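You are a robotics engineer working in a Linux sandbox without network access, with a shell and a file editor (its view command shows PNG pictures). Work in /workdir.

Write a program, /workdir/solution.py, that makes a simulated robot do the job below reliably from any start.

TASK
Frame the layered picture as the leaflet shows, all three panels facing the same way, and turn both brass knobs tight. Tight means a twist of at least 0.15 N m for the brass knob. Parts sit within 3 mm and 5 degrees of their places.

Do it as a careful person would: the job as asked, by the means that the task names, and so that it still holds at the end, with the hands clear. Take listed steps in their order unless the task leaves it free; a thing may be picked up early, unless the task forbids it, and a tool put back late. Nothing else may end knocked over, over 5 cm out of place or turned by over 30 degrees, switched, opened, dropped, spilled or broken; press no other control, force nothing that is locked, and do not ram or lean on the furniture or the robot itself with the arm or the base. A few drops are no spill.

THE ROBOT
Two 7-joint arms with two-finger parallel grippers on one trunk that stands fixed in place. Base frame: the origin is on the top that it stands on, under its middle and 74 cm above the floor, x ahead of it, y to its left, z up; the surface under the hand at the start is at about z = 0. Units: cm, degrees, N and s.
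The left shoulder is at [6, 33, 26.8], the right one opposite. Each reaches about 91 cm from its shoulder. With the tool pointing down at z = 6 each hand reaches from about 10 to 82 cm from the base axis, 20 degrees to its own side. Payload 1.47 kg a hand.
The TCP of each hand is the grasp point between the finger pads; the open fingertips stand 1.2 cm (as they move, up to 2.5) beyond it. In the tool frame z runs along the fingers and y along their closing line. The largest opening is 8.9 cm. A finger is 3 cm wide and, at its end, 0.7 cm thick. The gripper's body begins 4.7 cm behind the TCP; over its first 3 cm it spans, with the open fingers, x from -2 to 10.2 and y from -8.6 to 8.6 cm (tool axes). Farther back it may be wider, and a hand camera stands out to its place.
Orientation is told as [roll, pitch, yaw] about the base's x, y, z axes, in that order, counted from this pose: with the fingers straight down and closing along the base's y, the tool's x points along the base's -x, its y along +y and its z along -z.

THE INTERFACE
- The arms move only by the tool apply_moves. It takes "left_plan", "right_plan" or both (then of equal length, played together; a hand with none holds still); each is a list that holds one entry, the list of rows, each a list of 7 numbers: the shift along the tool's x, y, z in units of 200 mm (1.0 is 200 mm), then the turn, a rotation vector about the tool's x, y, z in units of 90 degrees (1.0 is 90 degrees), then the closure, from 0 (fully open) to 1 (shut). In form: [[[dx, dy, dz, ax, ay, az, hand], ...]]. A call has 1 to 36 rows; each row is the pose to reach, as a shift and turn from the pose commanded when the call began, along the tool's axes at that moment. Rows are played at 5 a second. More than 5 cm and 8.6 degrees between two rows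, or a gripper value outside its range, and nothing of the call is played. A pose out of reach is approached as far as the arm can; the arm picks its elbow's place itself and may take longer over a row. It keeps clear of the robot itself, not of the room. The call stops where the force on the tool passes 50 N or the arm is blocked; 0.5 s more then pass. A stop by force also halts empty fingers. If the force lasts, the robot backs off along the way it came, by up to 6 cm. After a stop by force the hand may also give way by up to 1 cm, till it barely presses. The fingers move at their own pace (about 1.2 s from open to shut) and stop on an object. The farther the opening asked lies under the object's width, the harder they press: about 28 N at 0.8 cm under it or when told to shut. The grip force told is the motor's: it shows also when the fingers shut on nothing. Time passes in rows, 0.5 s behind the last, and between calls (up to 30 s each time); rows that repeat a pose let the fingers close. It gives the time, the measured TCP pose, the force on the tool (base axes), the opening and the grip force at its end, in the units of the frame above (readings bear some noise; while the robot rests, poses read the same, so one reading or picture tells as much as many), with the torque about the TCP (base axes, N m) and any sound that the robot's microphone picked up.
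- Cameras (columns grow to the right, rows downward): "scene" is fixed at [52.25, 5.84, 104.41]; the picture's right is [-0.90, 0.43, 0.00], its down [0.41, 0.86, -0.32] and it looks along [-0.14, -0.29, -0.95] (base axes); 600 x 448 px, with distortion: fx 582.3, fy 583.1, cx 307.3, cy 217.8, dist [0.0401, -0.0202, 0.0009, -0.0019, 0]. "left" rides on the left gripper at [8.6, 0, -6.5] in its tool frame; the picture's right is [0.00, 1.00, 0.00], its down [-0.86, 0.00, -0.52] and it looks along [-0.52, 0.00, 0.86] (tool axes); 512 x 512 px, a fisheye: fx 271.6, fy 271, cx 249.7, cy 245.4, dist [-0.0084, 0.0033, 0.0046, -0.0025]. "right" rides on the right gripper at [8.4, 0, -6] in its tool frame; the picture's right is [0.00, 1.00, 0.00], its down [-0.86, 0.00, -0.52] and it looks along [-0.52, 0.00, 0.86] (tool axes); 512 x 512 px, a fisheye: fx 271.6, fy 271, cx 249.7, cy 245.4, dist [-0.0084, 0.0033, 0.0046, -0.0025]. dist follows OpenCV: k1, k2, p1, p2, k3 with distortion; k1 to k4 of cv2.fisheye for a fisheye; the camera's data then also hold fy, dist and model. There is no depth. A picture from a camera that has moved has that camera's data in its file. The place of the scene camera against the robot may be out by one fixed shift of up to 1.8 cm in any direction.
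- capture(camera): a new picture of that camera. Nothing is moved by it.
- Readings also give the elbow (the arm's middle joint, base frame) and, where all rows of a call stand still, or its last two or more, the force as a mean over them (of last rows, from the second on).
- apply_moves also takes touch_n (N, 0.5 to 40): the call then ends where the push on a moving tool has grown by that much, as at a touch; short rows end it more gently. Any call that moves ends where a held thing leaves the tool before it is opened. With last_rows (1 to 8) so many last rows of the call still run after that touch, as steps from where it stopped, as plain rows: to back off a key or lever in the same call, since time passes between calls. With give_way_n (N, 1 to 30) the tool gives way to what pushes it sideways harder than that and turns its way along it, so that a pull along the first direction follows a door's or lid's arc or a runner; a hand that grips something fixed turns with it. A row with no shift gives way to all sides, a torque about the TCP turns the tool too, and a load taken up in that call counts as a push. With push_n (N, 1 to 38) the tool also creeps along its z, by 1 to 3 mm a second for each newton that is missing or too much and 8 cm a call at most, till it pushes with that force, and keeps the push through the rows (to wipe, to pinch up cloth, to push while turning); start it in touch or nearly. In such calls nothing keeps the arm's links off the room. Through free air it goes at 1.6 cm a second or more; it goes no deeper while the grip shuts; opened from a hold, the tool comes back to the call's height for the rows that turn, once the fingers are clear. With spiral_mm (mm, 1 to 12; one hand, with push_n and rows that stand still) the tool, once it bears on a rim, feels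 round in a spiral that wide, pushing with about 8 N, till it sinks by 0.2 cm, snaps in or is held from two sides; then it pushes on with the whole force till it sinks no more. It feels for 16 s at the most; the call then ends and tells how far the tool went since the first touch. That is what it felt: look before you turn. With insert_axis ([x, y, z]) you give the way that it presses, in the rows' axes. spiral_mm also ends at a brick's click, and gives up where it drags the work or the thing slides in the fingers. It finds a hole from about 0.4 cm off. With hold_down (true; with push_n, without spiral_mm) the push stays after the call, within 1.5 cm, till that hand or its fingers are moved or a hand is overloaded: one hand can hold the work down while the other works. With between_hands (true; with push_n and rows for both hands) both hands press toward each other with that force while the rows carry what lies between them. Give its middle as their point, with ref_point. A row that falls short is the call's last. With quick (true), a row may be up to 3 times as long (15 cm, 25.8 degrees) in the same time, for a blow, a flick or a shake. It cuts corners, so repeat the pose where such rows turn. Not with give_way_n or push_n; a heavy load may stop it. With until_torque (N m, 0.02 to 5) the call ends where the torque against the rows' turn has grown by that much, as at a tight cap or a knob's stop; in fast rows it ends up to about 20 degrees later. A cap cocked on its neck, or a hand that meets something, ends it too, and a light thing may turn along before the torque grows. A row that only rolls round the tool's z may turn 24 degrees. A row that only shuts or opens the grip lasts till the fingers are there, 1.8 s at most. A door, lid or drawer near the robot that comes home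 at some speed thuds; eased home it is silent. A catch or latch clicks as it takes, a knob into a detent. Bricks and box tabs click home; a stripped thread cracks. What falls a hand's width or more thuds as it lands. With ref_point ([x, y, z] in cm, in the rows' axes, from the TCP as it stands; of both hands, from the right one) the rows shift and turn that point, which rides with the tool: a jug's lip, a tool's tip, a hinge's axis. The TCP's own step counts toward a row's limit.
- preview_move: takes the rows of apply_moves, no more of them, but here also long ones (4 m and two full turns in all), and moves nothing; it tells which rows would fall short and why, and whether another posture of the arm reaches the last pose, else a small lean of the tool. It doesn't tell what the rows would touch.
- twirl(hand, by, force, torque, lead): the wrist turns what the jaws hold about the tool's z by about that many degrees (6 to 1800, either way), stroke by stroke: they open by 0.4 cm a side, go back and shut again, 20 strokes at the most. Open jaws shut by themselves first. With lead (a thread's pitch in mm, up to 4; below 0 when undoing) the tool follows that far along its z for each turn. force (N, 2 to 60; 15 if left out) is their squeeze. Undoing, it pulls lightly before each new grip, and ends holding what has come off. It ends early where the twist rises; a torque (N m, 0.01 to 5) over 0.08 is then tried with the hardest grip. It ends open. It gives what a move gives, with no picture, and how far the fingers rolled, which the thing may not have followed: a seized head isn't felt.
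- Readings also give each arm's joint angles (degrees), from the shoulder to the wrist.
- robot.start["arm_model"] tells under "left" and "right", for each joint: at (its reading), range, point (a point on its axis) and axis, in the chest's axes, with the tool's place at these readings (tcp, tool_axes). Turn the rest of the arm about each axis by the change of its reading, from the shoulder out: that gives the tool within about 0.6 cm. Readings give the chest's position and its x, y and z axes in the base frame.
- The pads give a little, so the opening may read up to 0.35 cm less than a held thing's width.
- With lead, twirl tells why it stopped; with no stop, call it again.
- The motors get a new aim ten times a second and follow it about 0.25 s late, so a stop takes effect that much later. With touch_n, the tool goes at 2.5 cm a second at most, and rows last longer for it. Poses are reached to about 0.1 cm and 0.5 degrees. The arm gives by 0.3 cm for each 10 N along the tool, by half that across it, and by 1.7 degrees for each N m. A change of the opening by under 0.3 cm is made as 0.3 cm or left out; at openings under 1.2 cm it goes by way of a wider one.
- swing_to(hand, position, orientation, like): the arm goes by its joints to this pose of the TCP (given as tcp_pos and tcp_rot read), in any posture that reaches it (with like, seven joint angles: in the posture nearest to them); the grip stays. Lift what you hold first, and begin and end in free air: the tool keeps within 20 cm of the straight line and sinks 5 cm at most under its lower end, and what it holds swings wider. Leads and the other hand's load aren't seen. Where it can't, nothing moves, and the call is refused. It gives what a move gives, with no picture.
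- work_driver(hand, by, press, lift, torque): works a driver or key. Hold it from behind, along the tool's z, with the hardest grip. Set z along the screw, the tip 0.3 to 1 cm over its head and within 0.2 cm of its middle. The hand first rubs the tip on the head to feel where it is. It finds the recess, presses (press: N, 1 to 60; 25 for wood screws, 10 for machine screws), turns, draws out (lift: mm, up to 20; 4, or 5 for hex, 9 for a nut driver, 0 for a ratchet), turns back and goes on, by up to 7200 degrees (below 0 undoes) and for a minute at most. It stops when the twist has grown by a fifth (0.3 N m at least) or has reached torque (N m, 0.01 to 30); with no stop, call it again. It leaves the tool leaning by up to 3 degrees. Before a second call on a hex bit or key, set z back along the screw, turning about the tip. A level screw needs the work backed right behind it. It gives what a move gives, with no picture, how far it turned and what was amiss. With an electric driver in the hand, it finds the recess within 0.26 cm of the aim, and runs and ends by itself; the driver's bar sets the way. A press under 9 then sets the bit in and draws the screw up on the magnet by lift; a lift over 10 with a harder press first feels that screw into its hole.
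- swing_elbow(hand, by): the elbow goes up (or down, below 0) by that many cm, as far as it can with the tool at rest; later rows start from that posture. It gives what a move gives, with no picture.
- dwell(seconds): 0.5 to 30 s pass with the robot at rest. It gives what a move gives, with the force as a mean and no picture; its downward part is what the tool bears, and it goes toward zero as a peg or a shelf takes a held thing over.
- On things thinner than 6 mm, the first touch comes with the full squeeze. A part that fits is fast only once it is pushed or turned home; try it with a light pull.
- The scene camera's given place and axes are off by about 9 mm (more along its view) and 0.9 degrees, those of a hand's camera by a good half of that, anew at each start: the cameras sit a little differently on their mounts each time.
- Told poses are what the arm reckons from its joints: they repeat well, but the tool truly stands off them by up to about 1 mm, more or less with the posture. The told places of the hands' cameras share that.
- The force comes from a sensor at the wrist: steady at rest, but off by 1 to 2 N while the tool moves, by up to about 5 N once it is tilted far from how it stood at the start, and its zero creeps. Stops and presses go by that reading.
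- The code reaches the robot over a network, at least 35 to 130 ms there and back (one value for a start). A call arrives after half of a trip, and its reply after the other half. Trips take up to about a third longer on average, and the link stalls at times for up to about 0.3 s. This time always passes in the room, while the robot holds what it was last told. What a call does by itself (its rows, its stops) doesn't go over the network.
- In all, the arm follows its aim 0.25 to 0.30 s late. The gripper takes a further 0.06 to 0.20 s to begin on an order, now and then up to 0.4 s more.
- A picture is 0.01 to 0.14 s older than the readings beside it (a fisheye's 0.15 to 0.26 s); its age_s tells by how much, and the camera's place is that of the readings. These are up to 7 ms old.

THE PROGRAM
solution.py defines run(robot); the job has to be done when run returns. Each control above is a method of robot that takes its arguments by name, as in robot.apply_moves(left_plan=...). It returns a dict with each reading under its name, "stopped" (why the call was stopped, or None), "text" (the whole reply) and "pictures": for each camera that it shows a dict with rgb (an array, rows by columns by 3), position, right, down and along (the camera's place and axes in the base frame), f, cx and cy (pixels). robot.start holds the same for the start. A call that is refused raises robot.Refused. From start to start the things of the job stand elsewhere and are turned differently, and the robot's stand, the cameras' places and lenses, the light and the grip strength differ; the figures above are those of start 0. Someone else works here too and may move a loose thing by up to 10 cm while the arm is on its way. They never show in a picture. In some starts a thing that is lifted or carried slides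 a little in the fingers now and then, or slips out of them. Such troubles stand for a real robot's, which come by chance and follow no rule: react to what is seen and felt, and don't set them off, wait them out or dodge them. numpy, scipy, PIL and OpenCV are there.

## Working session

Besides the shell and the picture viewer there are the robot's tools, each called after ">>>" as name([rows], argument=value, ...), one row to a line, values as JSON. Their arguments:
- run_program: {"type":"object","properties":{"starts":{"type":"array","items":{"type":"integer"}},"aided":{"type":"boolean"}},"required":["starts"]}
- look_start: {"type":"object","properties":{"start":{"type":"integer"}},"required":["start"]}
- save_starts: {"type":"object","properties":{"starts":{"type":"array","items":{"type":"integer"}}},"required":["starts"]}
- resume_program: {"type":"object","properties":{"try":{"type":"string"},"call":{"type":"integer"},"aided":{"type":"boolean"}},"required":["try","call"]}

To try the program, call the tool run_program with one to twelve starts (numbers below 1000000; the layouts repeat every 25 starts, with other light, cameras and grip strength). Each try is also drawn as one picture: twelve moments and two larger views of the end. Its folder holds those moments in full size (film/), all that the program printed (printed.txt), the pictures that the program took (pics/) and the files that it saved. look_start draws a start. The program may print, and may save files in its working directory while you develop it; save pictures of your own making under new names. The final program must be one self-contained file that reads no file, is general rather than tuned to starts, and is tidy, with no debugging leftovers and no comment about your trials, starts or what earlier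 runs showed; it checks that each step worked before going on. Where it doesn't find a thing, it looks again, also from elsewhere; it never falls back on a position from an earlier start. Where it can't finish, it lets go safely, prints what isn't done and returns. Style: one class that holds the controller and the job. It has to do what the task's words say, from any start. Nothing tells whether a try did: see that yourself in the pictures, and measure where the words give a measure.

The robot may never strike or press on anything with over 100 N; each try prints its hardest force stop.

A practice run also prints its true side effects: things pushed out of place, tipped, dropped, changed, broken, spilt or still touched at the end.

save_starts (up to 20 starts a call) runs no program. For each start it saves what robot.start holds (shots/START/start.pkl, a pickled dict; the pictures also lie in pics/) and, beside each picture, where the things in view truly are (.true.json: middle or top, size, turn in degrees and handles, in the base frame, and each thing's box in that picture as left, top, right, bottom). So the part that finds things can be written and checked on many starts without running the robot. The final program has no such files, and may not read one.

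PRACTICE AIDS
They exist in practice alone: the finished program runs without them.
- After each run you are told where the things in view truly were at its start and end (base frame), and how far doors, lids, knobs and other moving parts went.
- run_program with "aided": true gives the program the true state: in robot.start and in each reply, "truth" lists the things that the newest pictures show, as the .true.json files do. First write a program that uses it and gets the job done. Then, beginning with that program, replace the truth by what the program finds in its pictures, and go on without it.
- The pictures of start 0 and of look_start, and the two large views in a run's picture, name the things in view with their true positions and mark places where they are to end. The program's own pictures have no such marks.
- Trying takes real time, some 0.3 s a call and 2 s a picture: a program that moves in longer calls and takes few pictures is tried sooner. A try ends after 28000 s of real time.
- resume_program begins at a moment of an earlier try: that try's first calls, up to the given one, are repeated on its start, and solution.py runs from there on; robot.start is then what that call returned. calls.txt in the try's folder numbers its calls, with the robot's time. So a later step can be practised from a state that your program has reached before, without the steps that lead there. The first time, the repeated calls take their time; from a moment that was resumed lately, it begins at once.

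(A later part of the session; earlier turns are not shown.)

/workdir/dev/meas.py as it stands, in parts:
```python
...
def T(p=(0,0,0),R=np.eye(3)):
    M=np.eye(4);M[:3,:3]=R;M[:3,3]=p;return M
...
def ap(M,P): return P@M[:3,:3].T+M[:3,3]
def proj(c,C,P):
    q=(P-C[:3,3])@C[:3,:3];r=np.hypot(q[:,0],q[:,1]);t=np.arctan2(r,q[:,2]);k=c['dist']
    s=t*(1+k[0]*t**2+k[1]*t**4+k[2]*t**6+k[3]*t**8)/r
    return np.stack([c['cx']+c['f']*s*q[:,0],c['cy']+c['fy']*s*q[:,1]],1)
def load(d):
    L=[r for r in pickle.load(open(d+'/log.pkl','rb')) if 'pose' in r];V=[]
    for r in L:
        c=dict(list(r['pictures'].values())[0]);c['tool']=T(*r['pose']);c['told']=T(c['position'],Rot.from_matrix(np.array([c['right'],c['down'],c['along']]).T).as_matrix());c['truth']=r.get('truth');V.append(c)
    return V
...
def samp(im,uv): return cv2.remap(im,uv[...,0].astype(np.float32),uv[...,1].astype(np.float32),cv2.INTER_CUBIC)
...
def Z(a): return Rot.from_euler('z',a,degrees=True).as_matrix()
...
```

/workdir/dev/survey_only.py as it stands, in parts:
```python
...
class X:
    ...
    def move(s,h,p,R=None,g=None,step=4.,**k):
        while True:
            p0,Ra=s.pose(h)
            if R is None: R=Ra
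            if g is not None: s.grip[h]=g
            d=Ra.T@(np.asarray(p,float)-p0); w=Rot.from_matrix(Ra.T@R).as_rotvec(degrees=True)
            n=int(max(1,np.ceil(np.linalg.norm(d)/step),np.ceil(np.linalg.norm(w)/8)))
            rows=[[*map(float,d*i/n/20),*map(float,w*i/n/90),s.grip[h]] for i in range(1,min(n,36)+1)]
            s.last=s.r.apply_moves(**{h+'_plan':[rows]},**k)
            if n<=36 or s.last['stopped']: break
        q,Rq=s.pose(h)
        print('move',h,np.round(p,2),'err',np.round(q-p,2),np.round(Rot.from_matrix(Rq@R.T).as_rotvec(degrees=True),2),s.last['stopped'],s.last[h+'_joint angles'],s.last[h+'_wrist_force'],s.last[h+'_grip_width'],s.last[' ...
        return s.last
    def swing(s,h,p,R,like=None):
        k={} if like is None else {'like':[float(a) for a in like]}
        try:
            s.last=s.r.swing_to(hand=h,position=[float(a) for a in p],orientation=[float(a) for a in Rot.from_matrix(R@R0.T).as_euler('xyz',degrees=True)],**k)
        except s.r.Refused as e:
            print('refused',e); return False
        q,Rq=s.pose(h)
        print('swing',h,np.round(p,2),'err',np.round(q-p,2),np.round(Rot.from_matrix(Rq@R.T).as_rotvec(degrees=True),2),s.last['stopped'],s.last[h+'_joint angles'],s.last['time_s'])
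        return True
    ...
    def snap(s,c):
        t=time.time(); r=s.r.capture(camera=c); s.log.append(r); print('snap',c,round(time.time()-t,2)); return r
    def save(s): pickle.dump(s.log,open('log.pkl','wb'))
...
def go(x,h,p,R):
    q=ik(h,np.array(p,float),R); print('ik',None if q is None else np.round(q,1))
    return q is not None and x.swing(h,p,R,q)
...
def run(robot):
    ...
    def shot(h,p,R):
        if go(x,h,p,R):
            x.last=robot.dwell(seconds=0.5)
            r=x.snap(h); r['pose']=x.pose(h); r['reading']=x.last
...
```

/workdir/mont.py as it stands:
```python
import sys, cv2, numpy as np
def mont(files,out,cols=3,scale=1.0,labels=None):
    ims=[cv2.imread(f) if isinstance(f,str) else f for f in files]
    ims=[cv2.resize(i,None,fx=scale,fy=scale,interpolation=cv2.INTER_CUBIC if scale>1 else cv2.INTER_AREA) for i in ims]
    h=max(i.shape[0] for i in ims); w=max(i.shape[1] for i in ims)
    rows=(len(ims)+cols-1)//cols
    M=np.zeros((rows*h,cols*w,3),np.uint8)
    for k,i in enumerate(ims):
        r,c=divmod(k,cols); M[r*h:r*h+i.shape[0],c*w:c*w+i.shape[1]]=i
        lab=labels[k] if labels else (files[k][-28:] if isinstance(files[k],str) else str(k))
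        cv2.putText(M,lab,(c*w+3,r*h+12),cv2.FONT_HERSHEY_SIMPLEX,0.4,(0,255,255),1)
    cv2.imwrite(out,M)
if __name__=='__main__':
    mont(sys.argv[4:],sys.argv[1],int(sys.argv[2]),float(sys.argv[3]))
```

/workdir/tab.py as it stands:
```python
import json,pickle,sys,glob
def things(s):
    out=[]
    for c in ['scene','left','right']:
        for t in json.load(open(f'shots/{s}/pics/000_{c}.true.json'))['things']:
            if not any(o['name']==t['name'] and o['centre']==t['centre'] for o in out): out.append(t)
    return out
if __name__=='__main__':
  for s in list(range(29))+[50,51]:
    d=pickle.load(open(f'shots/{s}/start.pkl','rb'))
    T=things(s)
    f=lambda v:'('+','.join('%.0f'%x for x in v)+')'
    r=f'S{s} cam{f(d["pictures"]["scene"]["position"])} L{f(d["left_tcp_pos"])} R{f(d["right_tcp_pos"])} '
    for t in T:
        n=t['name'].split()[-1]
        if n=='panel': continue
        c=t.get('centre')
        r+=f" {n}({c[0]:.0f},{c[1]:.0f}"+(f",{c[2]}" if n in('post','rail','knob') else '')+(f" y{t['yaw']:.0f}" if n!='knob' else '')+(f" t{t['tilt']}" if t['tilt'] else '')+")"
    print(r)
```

```bash
cd /workdir; cat > t.py <<'E'
import sys;sys.path.insert(0,'dev')
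from meas import *
V=load('runs/007_start13')
for v in V: print((np.linalg.inv(v['tool'])@v['told'])[:3,3])
def ortho(i,o,u,v,w,h,k=40,grid=1):
    s=np.arange(-w*k/2,w*k/2+1)/k;t=np.arange(-h*k/2,h*k/2+1)/k;G=np.array(o)+s[None,:,None]*np.array(u)+t[:,None,None]*np.array(v)
    uv=proj(V[i],V[i]['told'],G.reshape(-1,3)).reshape(len(t),len(s),2)
    im=np.ascontiguousarray((255*(samp(V[i]['rgb'],uv)[:,:,::-1]/255.)**.8).astype(np.uint8))
    for a in np.arange(-30,30)*grid:
        for b in np.arange(-30,30)*grid: cv2.circle(im,(int(w*k/2+a*k),int(h*k/2+b*k)),1 if a or b else 3,(0,0,255),-1)
    return im
out=[ortho(i,[45,-22,40],[-1,0,0],[0,0,-1],26,28,17,2) for i in(0,1,3)]
out+=[ortho(5,[0,0,10],[0,1,0],[0,0,-1],26,28,17,2),ortho(7,[0,0,10],[-.42,.9,0],[0,0,-1],26,28,17,2)]
d=pickle.load(open('shots/10/start.pkl','rb'))['pictures']['scene']
def orth2(c,o,u,v,w,h,k,grid):
    s=np.arange(-w*k/2,w*k/2+1)/k;t=np.arange(-h*k/2,h*k/2+1)/k;G=np.array(o)+s[None,:,None]*np.array(u)+t[:,None,None]*np.array(v)
    q=(G.reshape(-1,3)-c['position'])@np.array([c['right'],c['down'],c['along']]).T
    uv=cv2.projectPoints(q,np.zeros(3),np.zeros(3),np.array([[c['f'],0,c['cx']],[0,c['fy'],c['cy']],[0,0,1]]),c['dist'])[0].reshape(len(t),len(s),2)
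    im=np.ascontiguousarray((255*(samp(c['rgb'],uv)[:,:,::-1]/255.)**.6).astype(np.uint8))
    for a in np.arange(-30,30)*grid:
        for b in np.arange(-30,30)*grid: cv2.circle(im,(int(w*k/2+a*k),int(h*k/2+b*k)),1 if a or b else 3,(0,0,255),-1)
    return im
out.append(orth2(d,[0,0,10],[1,0,0],[0,0,-1],26,28,17,2))
out.append(orth2(pickle.load(open('shots/0/start.pkl','rb'))['pictures']['scene'],[0,0,8],[1,0,0],[0,-1,0],26,28,17,2))
out.append(orth2(pickle.load(open('shots/13/start.pkl','rb'))['pictures']['scene'],[0,0,20],[0.47,.88,0],[0,0,-1],52,56,8.5,4))
mont(out,'v/a.png',4,1)
E
python3 t.py; cp dev/survey_only.py solution.py; sed -i "s/^        print('swing'/        0 and print('swing'/; s/; print('ik',None if q is None else np.round(q,1))//; s/^        print('move'/        0 and print('move'/" solution.py; sed -i "s/x.last=robot.dwell(seconds=0.5)/x.last['stopped'] and print(x.last['stopped']); x.last=robot.dwell(seconds=0.5)/; s/ print('snap',c,round(time.time()-t,2));//" solution.py; cp solution.py dev/survey_only.py
```

```text
[ 8.63  -0.023 -6.484]
[ 8.63  -0.023 -6.484]
[ 8.63  -0.023 -6.484]
[ 8.63  -0.023 -6.484]
[ 8.63  -0.023 -6.484]
[ 8.596 -0.036 -6.47 ]
[ 8.59   0.007 -6.487]
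[ 8.622 -0.044 -6.46 ]
[ 8.586 -0.004 -6.488]
```

View /workdir/v/a.png

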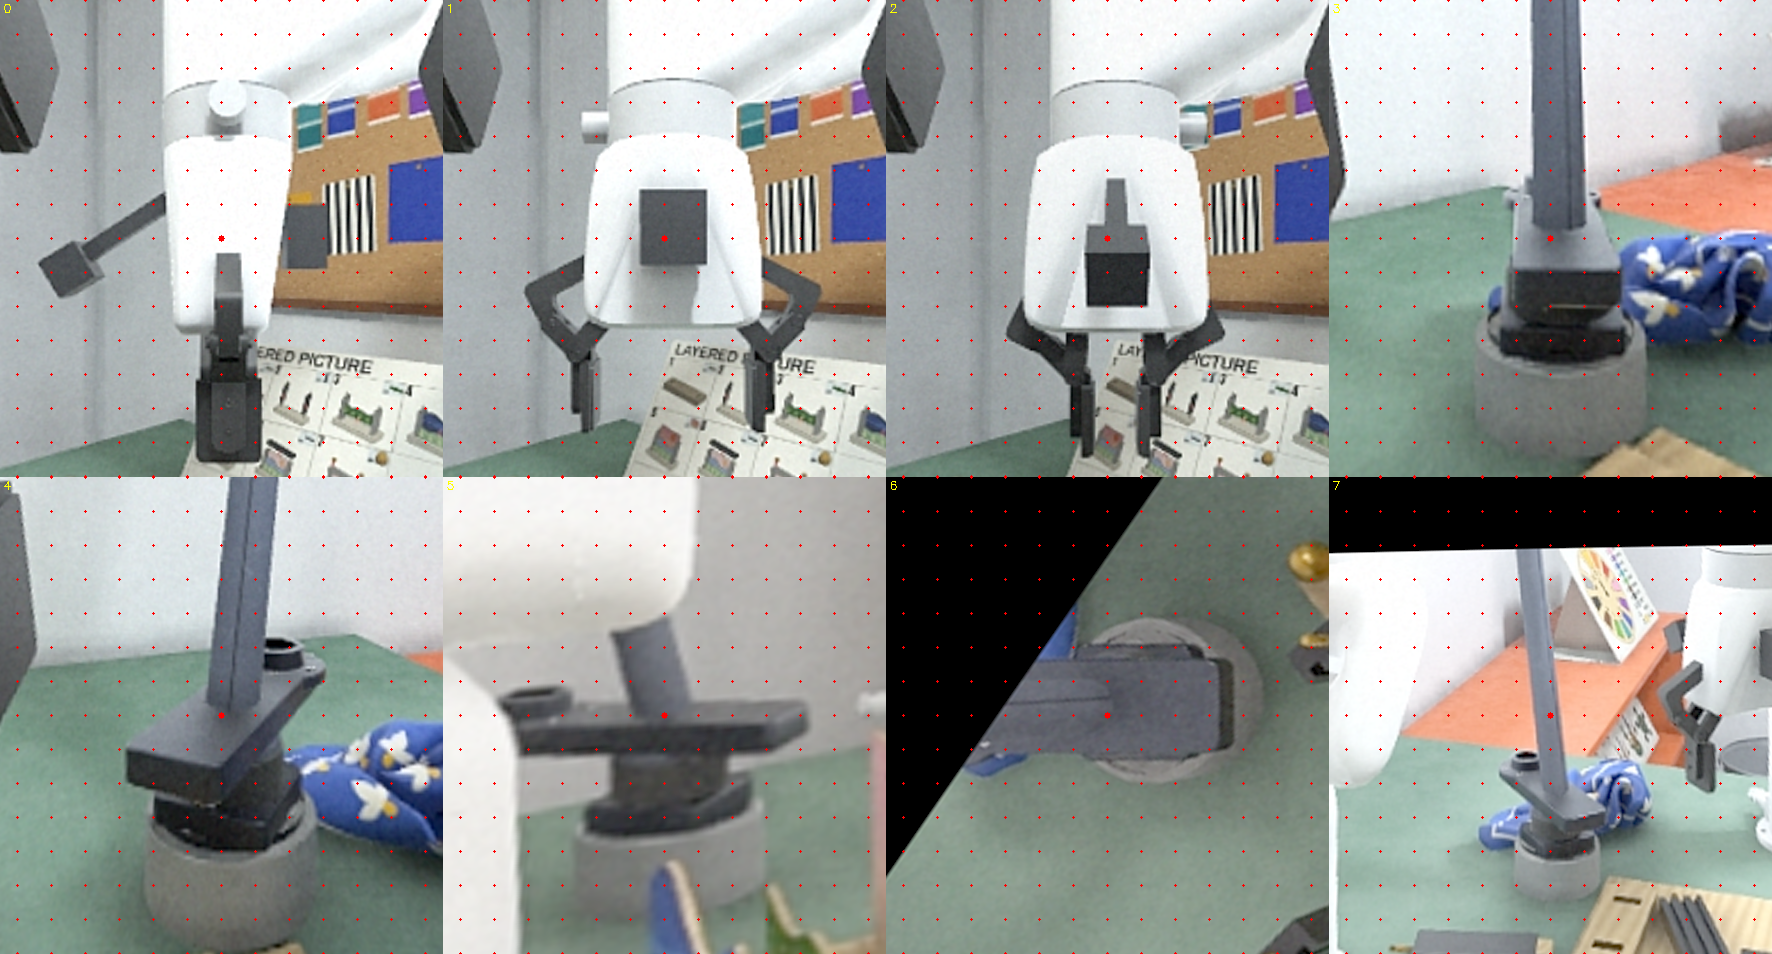

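>>> run_program(starts=[101,102,104,106,109,113,114,116,118,120,123,124], aided=true)

```text
start 101: the program ran to its end; ended at 34 s after 29 calls; force stops 0; side effects: none; picture: runs/008_start101/film.png
truly, at the start (base frame, cm): picture plinth middle [41.3, -22.2, 1.4], turned -94.0 degrees; frame post middle [-2.1, 10.2, 1.2], turned 140.0 degrees; frame post middle [19.5, -13.4, 1.5], turned 45.0 degrees; frame rail middle [34.5, -2.3, 1.6], turned -128.0 degrees; meadow panel middle [62.2, -38.8, 3.7], turned 146.0 degrees; hills panel middle [65.1, -34.5, 5.4], turned 146.0 degrees; sky panel middle [59.3, -43.1, 7.2], turned 146.0 degrees; brass knob middle [12.7, 9.3, 2.0], turned -149.0 degrees; brass knob middle [20.8, 3.5, 2.0], turned 40.0 degrees; leaflet middle [32.9, -60.6, 13.3], turned 149.0 degrees; panel rack middle [62.2, -38.8, 1.2], turned 146.0 degrees; moulding board middle [22.4, 2.3, 1.3], turned 132.0 degrees
truly, at the end (base frame, cm): picture plinth middle [41.3, -22.2, 1.4], turned -94.0 degrees; frame post middle [-2.1, 10.2, 1.2], turned 140.0 degrees; frame post middle [19.5, -13.4, 1.5], turned 45.0 degrees; frame rail middle [34.5, -2.3, 1.6], turned -128.0 degrees; meadow panel middle [62.2, -38.8, 3.7], turned 146.0 degrees; hills panel middle [65.1, -34.5, 5.4], turned 146.0 degrees; sky panel middle [59.3, -43.1, 7.2], turned 146.0 degrees; brass knob middle [12.7, 9.3, 2.0], turned -149.0 degrees; brass knob middle [20.8, 3.5, 2.0], turned 40.0 degrees; leaflet middle [32.9, -60.6, 13.3], turned 149.0 degrees; moulding board middle [22.4, 2.3, 1.3], turned 132.0 degrees

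start 102: the program ran to its end; ended at 34 s after 29 calls; force stops 0; side effects: none; picture: runs/008_start102/film.png
truly, at the start (base frame, cm): picture plinth middle [35.2, -38.6, 1.4], turned 8.0 degrees; frame post middle [46.0, -57.5, 1.5], turned -28.0 degrees; frame post middle [53.0, -53.6, 9.1], turned 16.0 degrees; frame rail middle [64.0, -77.2, 1.6], turned 158.0 degrees; meadow panel middle [17.0, -21.4, 3.7], turned -41.0 degrees; hills panel middle [13.7, -25.4, 5.4], turned -41.0 degrees; sky panel middle [20.4, -17.5, 7.2], turned -41.0 degrees; brass knob middle [55.4, -63.8, 2.0], turned -23.0 degrees; brass knob middle [68.6, -71.6, 2.0], turned 92.0 degrees; leaflet middle [44.7, -3.6, 13.3], turned -39.0 degrees; panel rack middle [17.0, -21.4, 1.2], turned -41.0 degrees
truly, at the end (base frame, cm): picture plinth middle [35.2, -38.6, 1.4], turned 8.0 degrees; frame post middle [46.0, -57.5, 1.5], turned -28.0 degrees; frame post middle [53.0, -53.6, 9.1], turned 16.0 degrees; frame rail middle [64.0, -77.2, 1.6], turned 158.0 degrees; meadow panel middle [17.0, -21.4, 3.7], turned -41.0 degrees; hills panel middle [13.7, -25.4, 5.4], turned -41.0 degrees; sky panel middle [20.4, -17.5, 7.2], turned -41.0 degrees; brass knob middle [55.4, -63.8, 2.0], turned -23.0 degrees; brass knob middle [68.6, -71.6, 2.0], turned 92.0 degrees; leaflet middle [44.7, -3.6, 13.3], turned -39.0 degrees

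start 104: the program ran to its end; ended at 34 s after 29 calls; force stops 0; side effects: none; picture: runs/008_start104/film.png
truly, at the start (base frame, cm): picture plinth middle [39.4, -35.4, 1.4], turned 165.0 degrees; frame post middle [67.8, -69.1, 1.8], turned 116.0 degrees; frame post middle [51.2, -52.3, 1.8], turned -45.0 degrees; frame rail middle [46.0, -71.0, 1.5], turned 128.0 degrees; meadow panel middle [17.0, -21.5, 3.7], turned -43.0 degrees; hills panel middle [13.5, -25.3, 5.4], turned -43.0 degrees; sky panel middle [20.6, -17.7, 7.2], turned -43.0 degrees; brass knob middle [45.8, -58.8, 2.0], turned 124.0 degrees; brass knob middle [55.5, -60.1, 2.0], turned -46.0 degrees; leaflet middle [44.3, -6.7, 13.3], turned -44.0 degrees; panel rack middle [17.0, -21.5, 1.2], turned -43.0 degrees; moulding board middle [56.5, -64.7, 1.3], turned -45.0 degrees
truly, at the end (base frame, cm): picture plinth middle [39.4, -35.4, 1.4], turned 165.0 degrees; frame post middle [67.8, -69.1, 1.8], turned 116.0 degrees; frame post middle [51.2, -52.3, 1.8], turned -45.0 degrees; frame rail middle [46.0, -71.0, 1.5], turned 128.0 degrees; meadow panel middle [17.0, -21.5, 3.7], turned -43.0 degrees; hills panel middle [13.5, -25.3, 5.4], turned -43.0 degrees; sky panel middle [20.6, -17.7, 7.2], turned -43.0 degrees; brass knob middle [45.8, -58.8, 2.0], turned 124.0 degrees; brass knob middle [55.5, -60.1, 2.0], turned -46.0 degrees; leaflet middle [44.3, -6.7, 13.3], turned -44.0 degrees

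start 106: the program ran to its end; ended at 34 s after 29 calls; force stops 0; side effects: none; picture: runs/008_start106/film.png
truly, at the start (base frame, cm): picture plinth middle [38.6, -16.2, 1.4], turned 50.0 degrees; frame post middle [16.5, 5.4, 9.1], turned 16.0 degrees; frame post middle [7.8, -15.0, 1.0], turned -107.0 degrees; frame rail middle [29.3, 6.2, 1.6], turned -38.0 degrees; meadow panel middle [58.6, -40.0, 3.7], turned 136.0 degrees; hills panel middle [62.2, -36.3, 5.4], turned 136.0 degrees; sky panel middle [55.0, -43.7, 7.2], turned 136.0 degrees; brass knob middle [9.6, 8.1, 2.0], turned -30.0 degrees; brass knob middle [33.6, -6.6, 1.2], turned 16.0 degrees; leaflet middle [35.1, -53.0, 13.3], turned 133.0 degrees; panel rack middle [58.6, -40.0, 1.2], turned 136.0 degrees; moulding board middle [21.7, 2.8, 1.3], turned 137.0 degrees
truly, at the end (base frame, cm): picture plinth middle [38.6, -16.2, 1.4], turned 50.0 degrees; frame post middle [16.5, 5.4, 9.1], turned 16.0 degrees; frame post middle [7.8, -15.0, 1.0], turned -107.0 degrees; frame rail middle [29.3, 6.2, 1.6], turned -38.0 degrees; meadow panel middle [58.6, -40.0, 3.7], turned 136.0 degrees; hills panel middle [62.2, -36.3, 5.4], turned 136.0 degrees; sky panel middle [55.0, -43.7, 7.2], turned 136.0 degrees; brass knob middle [9.6, 8.1, 2.0], turned -30.0 degrees; brass knob middle [33.6, -6.6, 1.2], turned 16.0 degrees; leaflet middle [35.1, -53.0, 13.3], turned 133.0 degrees; moulding board middle [21.7, 2.8, 1.3], turned 137.0 degrees; panel rack middle [58.6, -40.0, 1.2], turned 136.0 degrees

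start 109: the program ran to its end; ended at 34 s after 29 calls; force stops 0; side effects: none; picture: runs/008_start109/film.png
truly, at the start (base frame, cm): picture plinth middle [34.3, -40.6, 1.4], turned 56.0 degrees; frame post middle [53.0, -72.3, 3.2], turned 69.0 degrees; frame post middle [67.7, -55.7, 8.3], turned 179.0 degrees; frame rail middle [50.1, -74.6, 1.6], turned -21.0 degrees; meadow panel middle [16.4, -20.0, 3.7], turned -60.0 degrees; hills panel middle [11.9, -22.6, 5.4], turned -60.0 degrees; sky panel middle [20.9, -17.4, 7.2], turned -60.0 degrees; brass knob middle [64.6, -70.4, 2.0], turned -109.0 degrees; brass knob middle [47.9, -58.1, 2.0], turned -173.0 degrees; leaflet middle [49.6, -6.2, 13.3], turned -34.0 degrees; panel rack middle [16.4, -20.0, 1.2], turned -60.0 degrees; moulding board middle [57.3, -65.1, 1.3], turned -45.0 degrees
truly, at the end (base frame, cm): picture plinth middle [34.3, -40.6, 1.4], turned 56.0 degrees; frame post middle [53.0, -72.3, 3.2], turned 69.0 degrees; frame post middle [67.7, -55.7, 8.3], turned 179.0 degrees; frame rail middle [50.1, -74.6, 1.6], turned -21.0 degrees; meadow panel middle [16.4, -20.0, 3.7], turned -60.0 degrees; hills panel middle [11.9, -22.6, 5.4], turned -60.0 degrees; sky panel middle [20.9, -17.4, 7.2], turned -60.0 degrees; brass knob middle [64.6, -70.4, 2.0], turned -109.0 degrees; brass knob middle [47.9, -58.1, 2.0], turned -173.0 degrees; leaflet middle [49.6, -6.2, 13.3], turned -34.0 degrees

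start 113: the program ran to its end; ended at 36 s after 29 calls; force stops 0; side effects: none; picture: runs/008_start113/film.png
truly, at the start (base frame, cm): picture plinth middle [38.0, -24.6, 1.4], turned -36.0 degrees; frame post middle [19.3, 5.6, 1.8], turned -178.0 degrees; frame post middle [10.4, -15.5, 1.0], turned 48.0 degrees; frame rail middle [34.2, 1.7, 1.6], turned -44.0 degrees; meadow panel middle [59.8, -41.4, 3.7], turned 143.0 degrees; hills panel middle [63.0, -37.2, 5.4], turned 143.0 degrees; sky panel middle [56.7, -45.5, 7.2], turned 143.0 degrees; brass knob middle [22.7, 16.1, 2.0], turned -56.0 degrees; brass knob middle [29.0, -6.0, 1.6], turned 53.0 degrees; leaflet middle [32.1, -58.5, 13.3], turned 138.0 degrees; panel rack middle [59.8, -41.4, 1.2], turned 143.0 degrees; moulding board middle [19.9, 4.2, 1.3], turned 136.0 degrees
truly, at the end (base frame, cm): picture plinth middle [38.0, -24.6, 1.4], turned -36.0 degrees; frame post middle [19.3, 5.6, 1.8], turned -178.0 degrees; frame post middle [10.4, -15.5, 1.0], turned 48.0 degrees; frame rail middle [34.2, 1.7, 1.6], turned -44.0 degrees; meadow panel middle [59.8, -41.4, 3.7], turned 143.0 degrees; hills panel middle [63.0, -37.2, 5.4], turned 143.0 degrees; sky panel middle [56.7, -45.5, 7.2], turned 143.0 degrees; brass knob middle [22.7, 16.1, 2.0], turned -56.0 degrees; brass knob middle [29.0, -6.0, 1.6], turned 53.0 degrees; leaflet middle [32.1, -58.5, 13.3], turned 138.0 degrees; moulding board middle [19.9, 4.2, 1.3], turned 136.0 degrees

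start 114: the program ran to its end; ended at 34 s after 29 calls; force stops 0; side effects: none; picture: runs/008_start114/film.png
truly, at the start (base frame, cm): picture plinth middle [41.6, -40.4, 1.4], turned 147.0 degrees; frame post middle [66.5, -63.9, 3.6], turned 140.0 degrees; frame post middle [66.6, -50.9, 8.3], turned -116.0 degrees; frame rail middle [49.0, -71.8, 1.6], turned 126.0 degrees; meadow panel middle [17.5, -22.3, 3.7], turned -52.0 degrees; hills panel middle [13.4, -25.5, 5.4], turned -52.0 degrees; sky panel middle [21.6, -19.1, 7.2], turned -52.0 degrees; brass knob middle [58.5, -68.4, 2.0], turned -31.0 degrees; brass knob middle [52.5, -61.4, 2.0], turned 162.0 degrees; leaflet middle [40.8, -5.9, 13.3], turned -48.0 degrees; panel rack middle [17.5, -22.3, 1.2], turned -52.0 degrees
truly, at the end (base frame, cm): picture plinth middle [41.6, -40.4, 1.4], turned 147.0 degrees; frame post middle [66.5, -63.9, 3.6], turned 140.0 degrees; frame post middle [66.6, -50.9, 8.3], turned -116.0 degrees; frame rail middle [49.0, -71.8, 1.6], turned 126.0 degrees; meadow panel middle [17.5, -22.3, 3.7], turned -52.0 degrees; hills panel middle [13.4, -25.5, 5.4], turned -52.0 degrees; sky panel middle [21.6, -19.1, 7.2], turned -52.0 degrees; brass knob middle [58.5, -68.4, 2.0], turned -31.0 degrees; brass knob middle [52.5, -61.4, 2.0], turned 162.0 degrees; leaflet middle [40.8, -5.9, 13.3], turned -48.0 degrees

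start 116: the program ran to its end; ended at 32 s after 29 calls; force stops 0; side effects: none; picture: runs/008_start116/film.png
truly, at the start (base frame, cm): picture plinth middle [35.5, -43.2, 1.4], turned 75.0 degrees; frame post middle [72.2, -68.1, 9.1], turned 8.0 degrees; frame post middle [65.2, -53.2, 8.3], turned 136.0 degrees; frame rail middle [45.3, -67.8, 1.6], turned 159.0 degrees; meadow panel middle [17.1, -23.3, 3.7], turned -41.0 degrees; hills panel middle [13.7, -27.3, 5.4], turned -41.0 degrees; sky panel middle [20.5, -19.4, 7.2], turned -41.0 degrees; brass knob middle [72.7, -75.3, 1.2], turned 106.0 degrees; brass knob middle [55.2, -62.8, 2.0], turned -146.0 degrees; leaflet middle [46.4, -7.9, 13.3], turned -41.0 degrees; moulding board middle [56.3, -65.8, 1.3], turned -50.0 degrees; panel rack middle [17.1, -23.3, 1.2], turned -41.0 degrees
truly, at the end (base frame, cm): picture plinth middle [35.5, -43.2, 1.4], turned 75.0 degrees; frame post middle [72.2, -68.1, 9.1], turned 8.0 degrees; frame post middle [65.2, -53.2, 8.3], turned 136.0 degrees; frame rail middle [45.3, -67.8, 1.6], turned 159.0 degrees; meadow panel middle [17.1, -23.3, 3.7], turned -41.0 degrees; hills panel middle [13.7, -27.3, 5.4], turned -41.0 degrees; sky panel middle [20.5, -19.4, 7.2], turned -41.0 degrees; brass knob middle [72.7, -75.3, 1.2], turned 106.0 degrees; brass knob middle [55.2, -62.8, 2.0], turned -146.0 degrees; leaflet middle [46.4, -7.9, 13.3], turned -41.0 degrees

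start 118: the program ran to its end; ended at 36 s after 29 calls; force stops 0; side effects: none; picture: runs/008_start118/film.png
truly, at the start (base frame, cm): picture plinth middle [43.0, -22.2, 1.4], turned 8.0 degrees; frame post middle [30.4, -4.3, 1.8], turned 123.0 degrees; frame post middle [13.3, -13.8, 8.3], turned -80.0 degrees; frame rail middle [30.4, 8.0, 1.6], turned 129.0 degrees; meadow panel middle [61.7, -41.1, 3.7], turned 112.0 degrees; hills panel middle [66.5, -39.1, 5.4], turned 112.0 degrees; sky panel middle [56.8, -43.1, 7.2], turned 112.0 degrees; brass knob middle [5.4, 7.9, 1.2], turned 171.0 degrees; brass knob middle [24.1, 1.6, 2.0], turned -105.0 degrees; leaflet middle [29.5, -56.4, 13.3], turned 143.0 degrees; moulding board middle [24.5, 3.3, 1.3], turned 129.0 degrees; panel rack middle [61.7, -41.1, 1.2], turned 112.0 degrees
truly, at the end (base frame, cm): picture plinth middle [43.0, -22.2, 1.4], turned 8.0 degrees; frame post middle [30.4, -4.3, 1.8], turned 123.0 degrees; frame post middle [13.3, -13.8, 8.3], turned -80.0 degrees; frame rail middle [30.4, 8.0, 1.6], turned 129.0 degrees; meadow panel middle [61.7, -41.1, 3.7], turned 112.0 degrees; hills panel middle [66.5, -39.1, 5.4], turned 112.0 degrees; sky panel middle [56.8, -43.1, 7.2], turned 112.0 degrees; brass knob middle [5.4, 7.9, 1.2], turned 171.0 degrees; brass knob middle [24.1, 1.6, 2.0], turned -105.0 degrees; leaflet middle [29.5, -56.4, 13.3], turned 143.0 degrees; moulding board middle [24.5, 3.3, 1.3], turned 129.0 degrees

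start 120: the program ran to its end; ended at 33 s after 29 calls; force stops 0; side effects: none; picture: runs/008_start120/film.png
truly, at the start (base frame, cm): picture plinth middle [38.8, -27.1, 1.4], turned 110.0 degrees; frame post middle [16.5, -2.4, 3.6], turned -40.0 degrees; frame post middle [9.1, -7.2, 8.3], turned -53.0 degrees; frame rail middle [29.8, 6.7, 1.6], turned 133.0 degrees; meadow panel middle [62.9, -40.8, 3.7], turned 138.0 degrees; hills panel middle [66.4, -36.9, 5.4], turned 138.0 degrees; sky panel middle [59.4, -44.7, 7.2], turned 138.0 degrees; brass knob middle [5.4, 5.0, 1.2], turned 2.0 degrees; brass knob middle [26.6, -4.2, 2.0], turned 175.0 degrees; leaflet middle [30.4, -57.5, 13.3], turned 124.0 degrees; panel rack middle [62.9, -40.8, 1.2], turned 138.0 degrees; moulding board middle [24.3, 1.6, 1.3], turned 133.0 degrees
truly, at the end (base frame, cm): picture plinth middle [38.8, -27.1, 1.4], turned 110.0 degrees; frame post middle [16.5, -2.4, 3.6], turned -40.0 degrees; frame post middle [9.1, -7.2, 8.3], turned -53.0 degrees; frame rail middle [29.8, 6.7, 1.6], turned 133.0 degrees; meadow panel middle [62.9, -40.8, 3.7], turned 138.0 degrees; hills panel middle [66.4, -36.9, 5.4], turned 138.0 degrees; sky panel middle [59.4, -44.7, 7.2], turned 138.0 degrees; brass knob middle [5.4, 5.0, 1.2], turned 2.0 degrees; brass knob middle [26.6, -4.2, 2.0], turned 175.0 degrees; leaflet middle [30.4, -57.5, 13.3], turned 124.0 degrees; moulding board middle [24.3, 1.6, 1.3], turned 133.0 degrees

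start 123: the program ran to its end; ended at 35 s after 29 calls; force stops 0; side effects: none; picture: runs/008_start123/film.png
truly, at the start (base frame, cm): picture plinth middle [42.9, -20.8, 1.4], turned -11.0 degrees; frame post middle [14.8, 0.7, 9.4], turned 138.0 degrees; frame post middle [28.1, -17.2, 3.2], turned -11.0 degrees; frame rail middle [21.7, 11.3, 1.6], turned 174.0 degrees; meadow panel middle [62.5, -41.7, 3.7], turned 109.0 degrees; hills panel middle [67.5, -40.0, 5.4], turned 109.0 degrees; sky panel middle [57.6, -43.4, 7.2], turned 109.0 degrees; brass knob middle [10.7, 3.3, 2.0], turned 159.0 degrees; brass knob middle [32.5, -0.3, 2.0], turned 162.0 degrees; leaflet middle [37.4, -56.6, 13.3], turned 138.0 degrees; moulding board middle [22.6, 3.0, 1.3], turned 138.0 degrees; panel rack middle [62.5, -41.7, 1.2], turned 109.0 degrees
truly, at the end (base frame, cm): picture plinth middle [42.9, -20.8, 1.4], turned -11.0 degrees; frame post middle [14.8, 0.7, 9.4], turned 138.0 degrees; frame post middle [28.1, -17.2, 3.2], turned -11.0 degrees; frame rail middle [21.7, 11.3, 1.6], turned 174.0 degrees; meadow panel middle [62.5, -41.7, 3.7], turned 109.0 degrees; hills panel middle [67.5, -40.0, 5.4], turned 109.0 degrees; sky panel middle [57.6, -43.4, 7.2], turned 109.0 degrees; brass knob middle [10.7, 3.3, 2.0], turned 159.0 degrees; brass knob middle [32.5, -0.3, 2.0], turned 162.0 degrees; leaflet middle [37.4, -56.6, 13.3], turned 138.0 degrees; moulding board middle [22.6, 3.0, 1.3], turned 138.0 degrees

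start 124: the program ran to its end; ended at 35 s after 29 calls; force stops 0; side effects: none; picture: runs/008_start124/film.png
truly, at the start (base frame, cm): picture plinth middle [35.5, -42.6, 1.4], turned 97.0 degrees; frame post middle [68.0, -70.3, 1.8], turned 157.0 degrees; frame post middle [65.7, -53.9, 8.3], turned 161.0 degrees; frame rail middle [48.1, -68.1, 1.6], turned -64.0 degrees; meadow panel middle [15.8, -20.5, 3.7], turned -54.0 degrees; hills panel middle [11.6, -23.6, 5.4], turned -54.0 degrees; sky panel middle [19.9, -17.5, 7.2], turned -54.0 degrees; brass knob middle [76.0, -67.8, 1.2], turned -70.0 degrees; brass knob middle [57.8, -62.4, 2.0], turned -60.0 degrees; leaflet middle [43.0, -8.6, 13.3], turned -57.0 degrees; moulding board middle [57.7, -64.6, 1.3], turned -40.0 degrees; panel rack middle [15.8, -20.5, 1.2], turned -54.0 degrees
truly, at the end (base frame, cm): picture plinth middle [35.5, -42.6, 1.4], turned 97.0 degrees; frame post middle [68.0, -70.3, 1.8], turned 157.0 degrees; frame post middle [65.7, -53.9, 8.3], turned 161.0 degrees; frame rail middle [48.1, -68.1, 1.6], turned -64.0 degrees; meadow panel middle [15.8, -20.5, 3.7], turned -54.0 degrees; hills panel middle [11.6, -23.6, 5.4], turned -54.0 degrees; sky panel middle [19.9, -17.5, 7.2], turned -54.0 degrees; brass knob middle [76.0, -67.8, 1.2], turned -70.0 degrees; brass knob middle [57.8, -62.4, 2.0], turned -60.0 degrees; leaflet middle [43.0, -8.6, 13.3], turned -57.0 degrees
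```

```bash
cd /workdir; stat -c '%y %n' runs/008*/solution.py runs/008*/log.pkl | cut -c12-19,36- | sort | tr '\n' ' '; f=(runs/008_start120/pics/0[0-9][1-9]_*t.png); python3 - <<'E'
import sys;sys.path.insert(0,'/workdir/dev')
from meas import *
out=[]
for s in (120,109):
    out+=[v['rgb'][:400,:,::-1] for v in load(f'runs/008_start{s}')]
mont(out,'v/a.png',5,0.7)
E
```

```text
09:56:11 runs/008_start116/solution.py 09:56:13 runs/008_start118/solution.py 09:56:13 runs/008_start123/solution.py 09:56:25 runs/008_start101/solution.py 09:57:02 runs/008_start104/solution.py 09:57:03 runs/008_start102/solution.py 09:57:09 runs/008_start109/solution.py 09:57:14 runs/008_start113/solution.py 09:57:29 runs/008_start116/log.pkl 09:57:33 runs/008_start123/log.pkl 09:57:34 runs/008_start118/log.pkl 09:57:44 runs/008_start101/log.pkl 09:57:51 runs/008_start120/solution.py 09:57:53 runs/008_start124/solution.py 09:57:56 runs/008_start106/solution.py 09:57:56 runs/008_start114/solution.py 09:58:21 runs/008_start102/log.pkl 09:58:21 runs/008_start104/log.pkl 09:58:26 runs/008_start109/log.pkl 09:58:33 runs/008_start113/log.pkl 09:58:58 runs/008_start120/log.pkl 09:59:03 runs/008_start106/log.pkl 09:59:03 runs/008_start114/log.pkl 09:59:04 runs/008_start124/log.pkl 
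```

View /workdir/v/a.png

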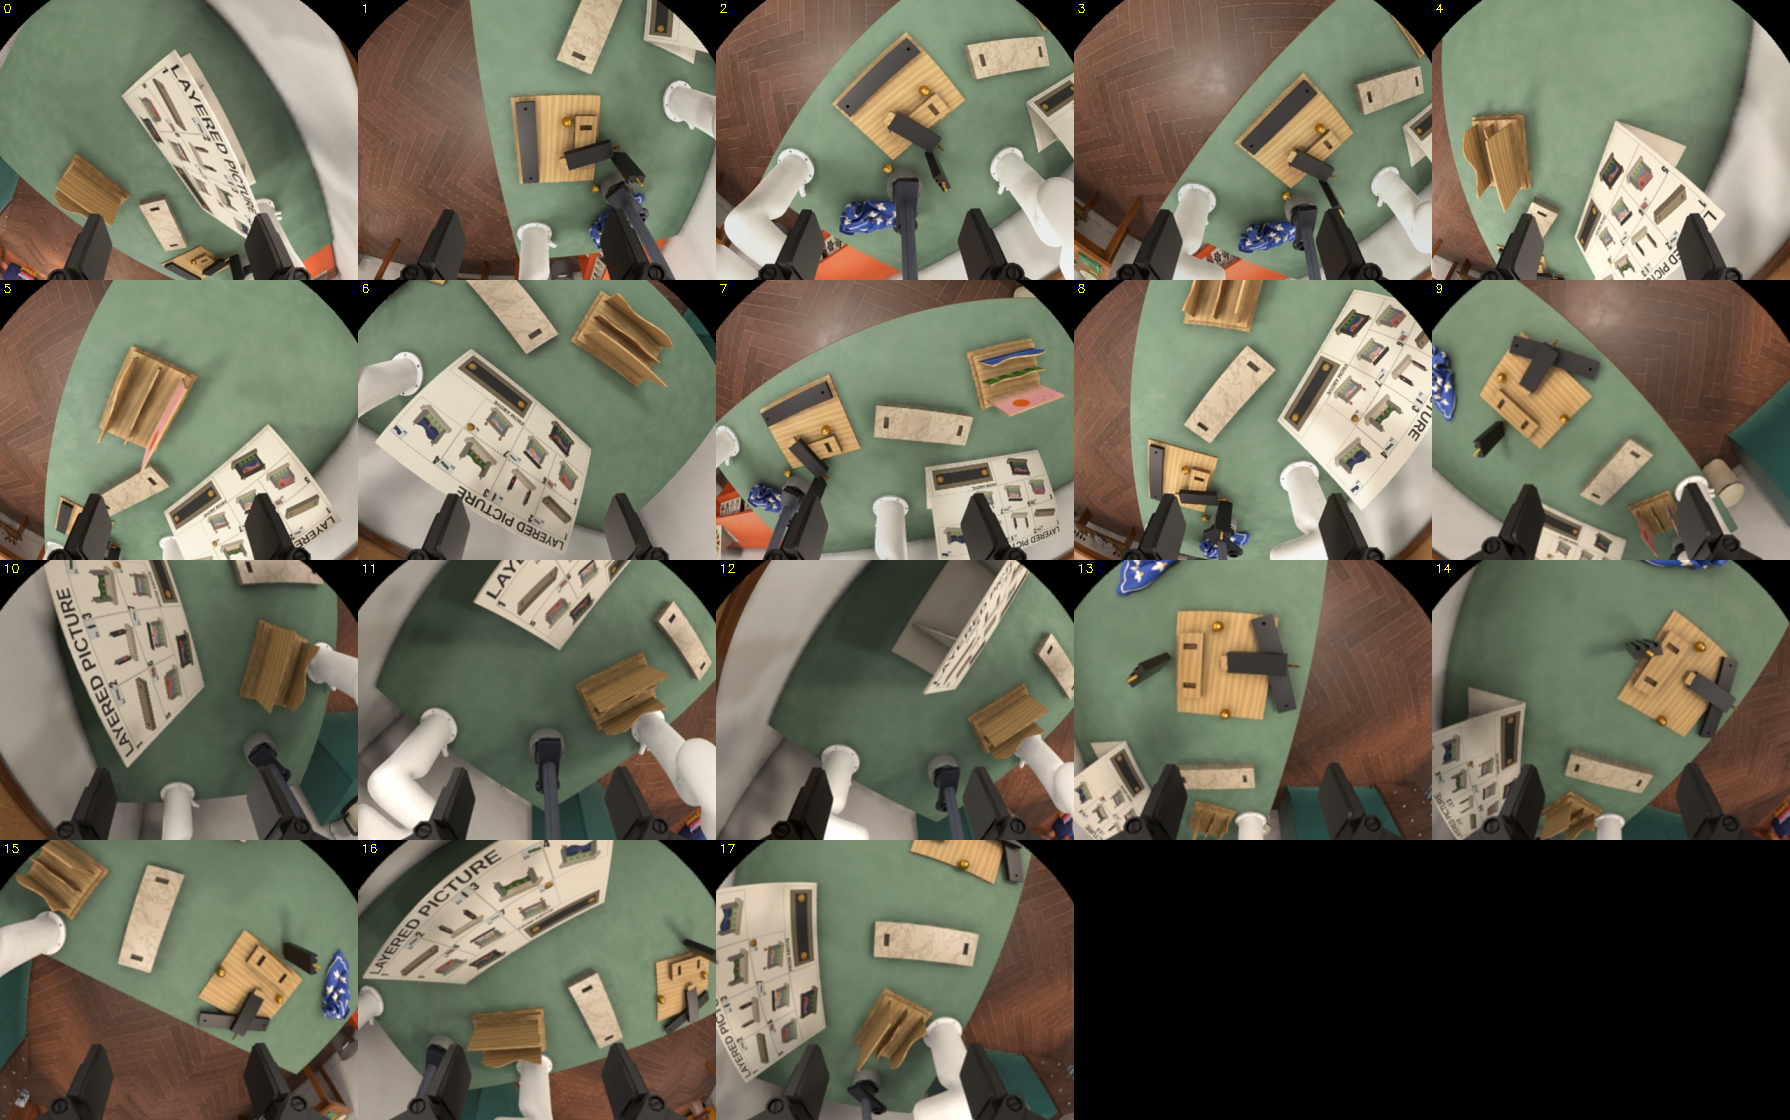

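```bash
cd /workdir
cat > t.py <<'E'
import sys,glob;sys.path.insert(0,'dev')
from meas import *
from tab import things
S={}
for d in sorted(glob.glob('runs/008*')):
    V=load(d);th=things(int(d[-3:])%25);refs=[]
    for v in V:
        im=cv2.GaussianBlur(v['rgb'].astype(np.float32),(0,0),0.8)+4
        r,g,b=im[:360].reshape(-1,3).T;m=(g>1.08*r)&(g>1.03*b)&(r>.55*g)&(g>40)
        ref=np.percentile(im[:360].reshape(-1,3)[m],65,axis=0);refs.append(ref)
        l=np.log(im/ref);F=np.dstack([l[...,1],l[...,0]-l[...,1],l[...,2]-l[...,1]]).astype(np.float32)
        S.setdefault('table',[]).append(F[:360].reshape(-1,3)[m][::500])
        for t in th:
            n=t['name'].split()[-1];M=T(t['centre'],Z(t['yaw']));g=np.random.uniform(-1,1,(30,3));eye=ap(np.linalg.inv(M),v['told'][:3,3])
            if np.hypot(*eye[:2])>35: continue
            if n=='plinth':P=g*[8,3,0]+[0,0,1.4]
            elif n=='rail':P=g*[8,1,0]+[0,0,.8]
            elif n=='post':P=g*.3;n+='_ly' if t['tilt'] else '_st'
            elif n=='knob':P=g*.4
            elif n=='board':P=g*[6,2,0]+[0,7,1.3]
            elif n=='rack':P=g*[9,7,0]
            elif n=='leaflet':P=g*[15,0,0]+[0,-3,0]
            elif n=='panel':
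                n=t['name'][:4]
                if eye[1]>-14: continue
                P=g*[7,0,0.5]+[0,-.2,t['size'][2]/2-2.7]
            else: continue
            u=proj(v,v['told'],ap(M,P));ok=samp(mask,u[None])[0]>0
            S.setdefault(n,[]).append(samp(F,u[None])[0][ok])
        P=np.random.uniform(-8,8,(30,3))*[1,1,0]+([65,10,0] if th[0]['centre'][1]>-30 else [30,-75,0]);u=proj(v,v['told'],P);ok=samp(mask,u[None])[0]>0
        S.setdefault('floor',[]).append(samp(F,u[None])[0][ok])
    print(d[-3:],np.round(refs[0]),np.round(refs[1]),np.round(refs[3]),np.round(refs[7]))
np.set_printoptions(precision=2)
for k,v in S.items():
    v=np.concatenate(v);print(k,len(v),*np.percentile(v,[5,25,50,75,95],axis=0).T)
E
python3 t.py
```

```text
101 [121. 145. 120.] [114. 133. 110.] [127. 150. 124.] [128. 152. 126.]
102 [136. 171. 155.] [ 89. 110.  94.] [ 91. 112.  97.] [121. 154. 138.]
104 [146. 176. 153.] [ 93. 114.  98.] [ 86. 107.  92.] [119. 145. 125.]
106 [109. 131. 105.] [121. 146. 117.] [122. 147. 118.] [124. 147. 119.]
109 [126. 146. 117.] [79. 93. 75.] [ 90. 106.  86.] [120. 139. 112.]
113 [105. 133. 115.] [137. 167. 145.] [145. 177. 153.] [113. 141. 124.]
114 [129. 161. 141.] [ 81. 103.  88.] [ 82. 105.  89.] [116. 147. 127.]
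116 [147. 178. 152.] [ 86. 105.  89.] [103. 125. 105.] [ 94. 117.  98.]
118 [136. 162. 139.] [119. 146. 126.] [134. 163. 142.] [145. 171. 147.]
120 [117. 137. 110.] [130. 151. 124.] [128. 149. 122.] [130. 150. 124.]
123 [125. 157. 134.] [152. 176. 147.] [147. 171. 143.] [145. 180. 157.]
124 [116. 140. 122.] [79. 97. 84.] [ 93. 115.  99.] [ 81. 100.  85.]
table 16749 [-0.64 -0.21 -0.04  0.02  0.1 ] [-0.03 -0.01  0.    0.01  0.04] [-0.03 -0.01 -0.    0.01  0.02]
leaflet 1460 [-0.31  0.02  0.33  0.46  0.66] [0.14 0.22 0.23 0.24 0.38] [0.01 0.07 0.08 0.1  0.13]
floor 1369 [-0.92 -0.75 -0.65 -0.51 -0.01] [0.01 0.39 0.45 0.48 0.52] [-0.04 -0.01  0.01  0.03  0.07]
plinth 1519 [0.18 0.25 0.3  0.35 0.45] [0.24 0.25 0.27 0.28 0.29] [0.01 0.03 0.04 0.05 0.06]
post_ly 1446 [-1.33 -1.07 -0.86 -0.75 -0.51] [0.18 0.19 0.21 0.22 0.24] [0.13 0.15 0.17 0.18 0.2 ]
rail 1431 [-0.88 -0.78 -0.69 -0.52 -0.34] [0.19 0.2  0.21 0.22 0.24] [0.14 0.16 0.16 0.18 0.19]
knob 2400 [-0.55 -0.23  0.07  0.23  0.34] [0.31 0.37 0.42 0.48 0.61] [-1.21 -0.78 -0.63 -0.5  -0.26]
board 1170 [-0.98 -0.28  0.08  0.16  0.22] [0.22 0.37 0.39 0.4  0.44] [-0.3  -0.22 -0.2  -0.18  0.15]
rack 1234 [-0.73 -0.4  -0.23 -0.09  0.1 ] [0.35 0.39 0.41 0.43 0.48] [-0.32 -0.26 -0.22 -0.19 -0.13]
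mead 120 [-0.7  -0.6  -0.51 -0.34 -0.24] [-0.28 -0.12  0.05  0.19  0.28] [-0.84 -0.76 -0.67 -0.48 -0.28]
sky  120 [-0.59 -0.26 -0.13 -0.09 -0.06] [0.52 0.55 0.58 0.6  0.97] [-0.89  0.16  0.17  0.19  0.19]
post_st 868 [-1.69 -1.52 -1.32 -1.11 -0.74] [0.05 0.12 0.23 0.33 0.4 ] [-0.2  -0.06  0.01  0.07  0.17]
```

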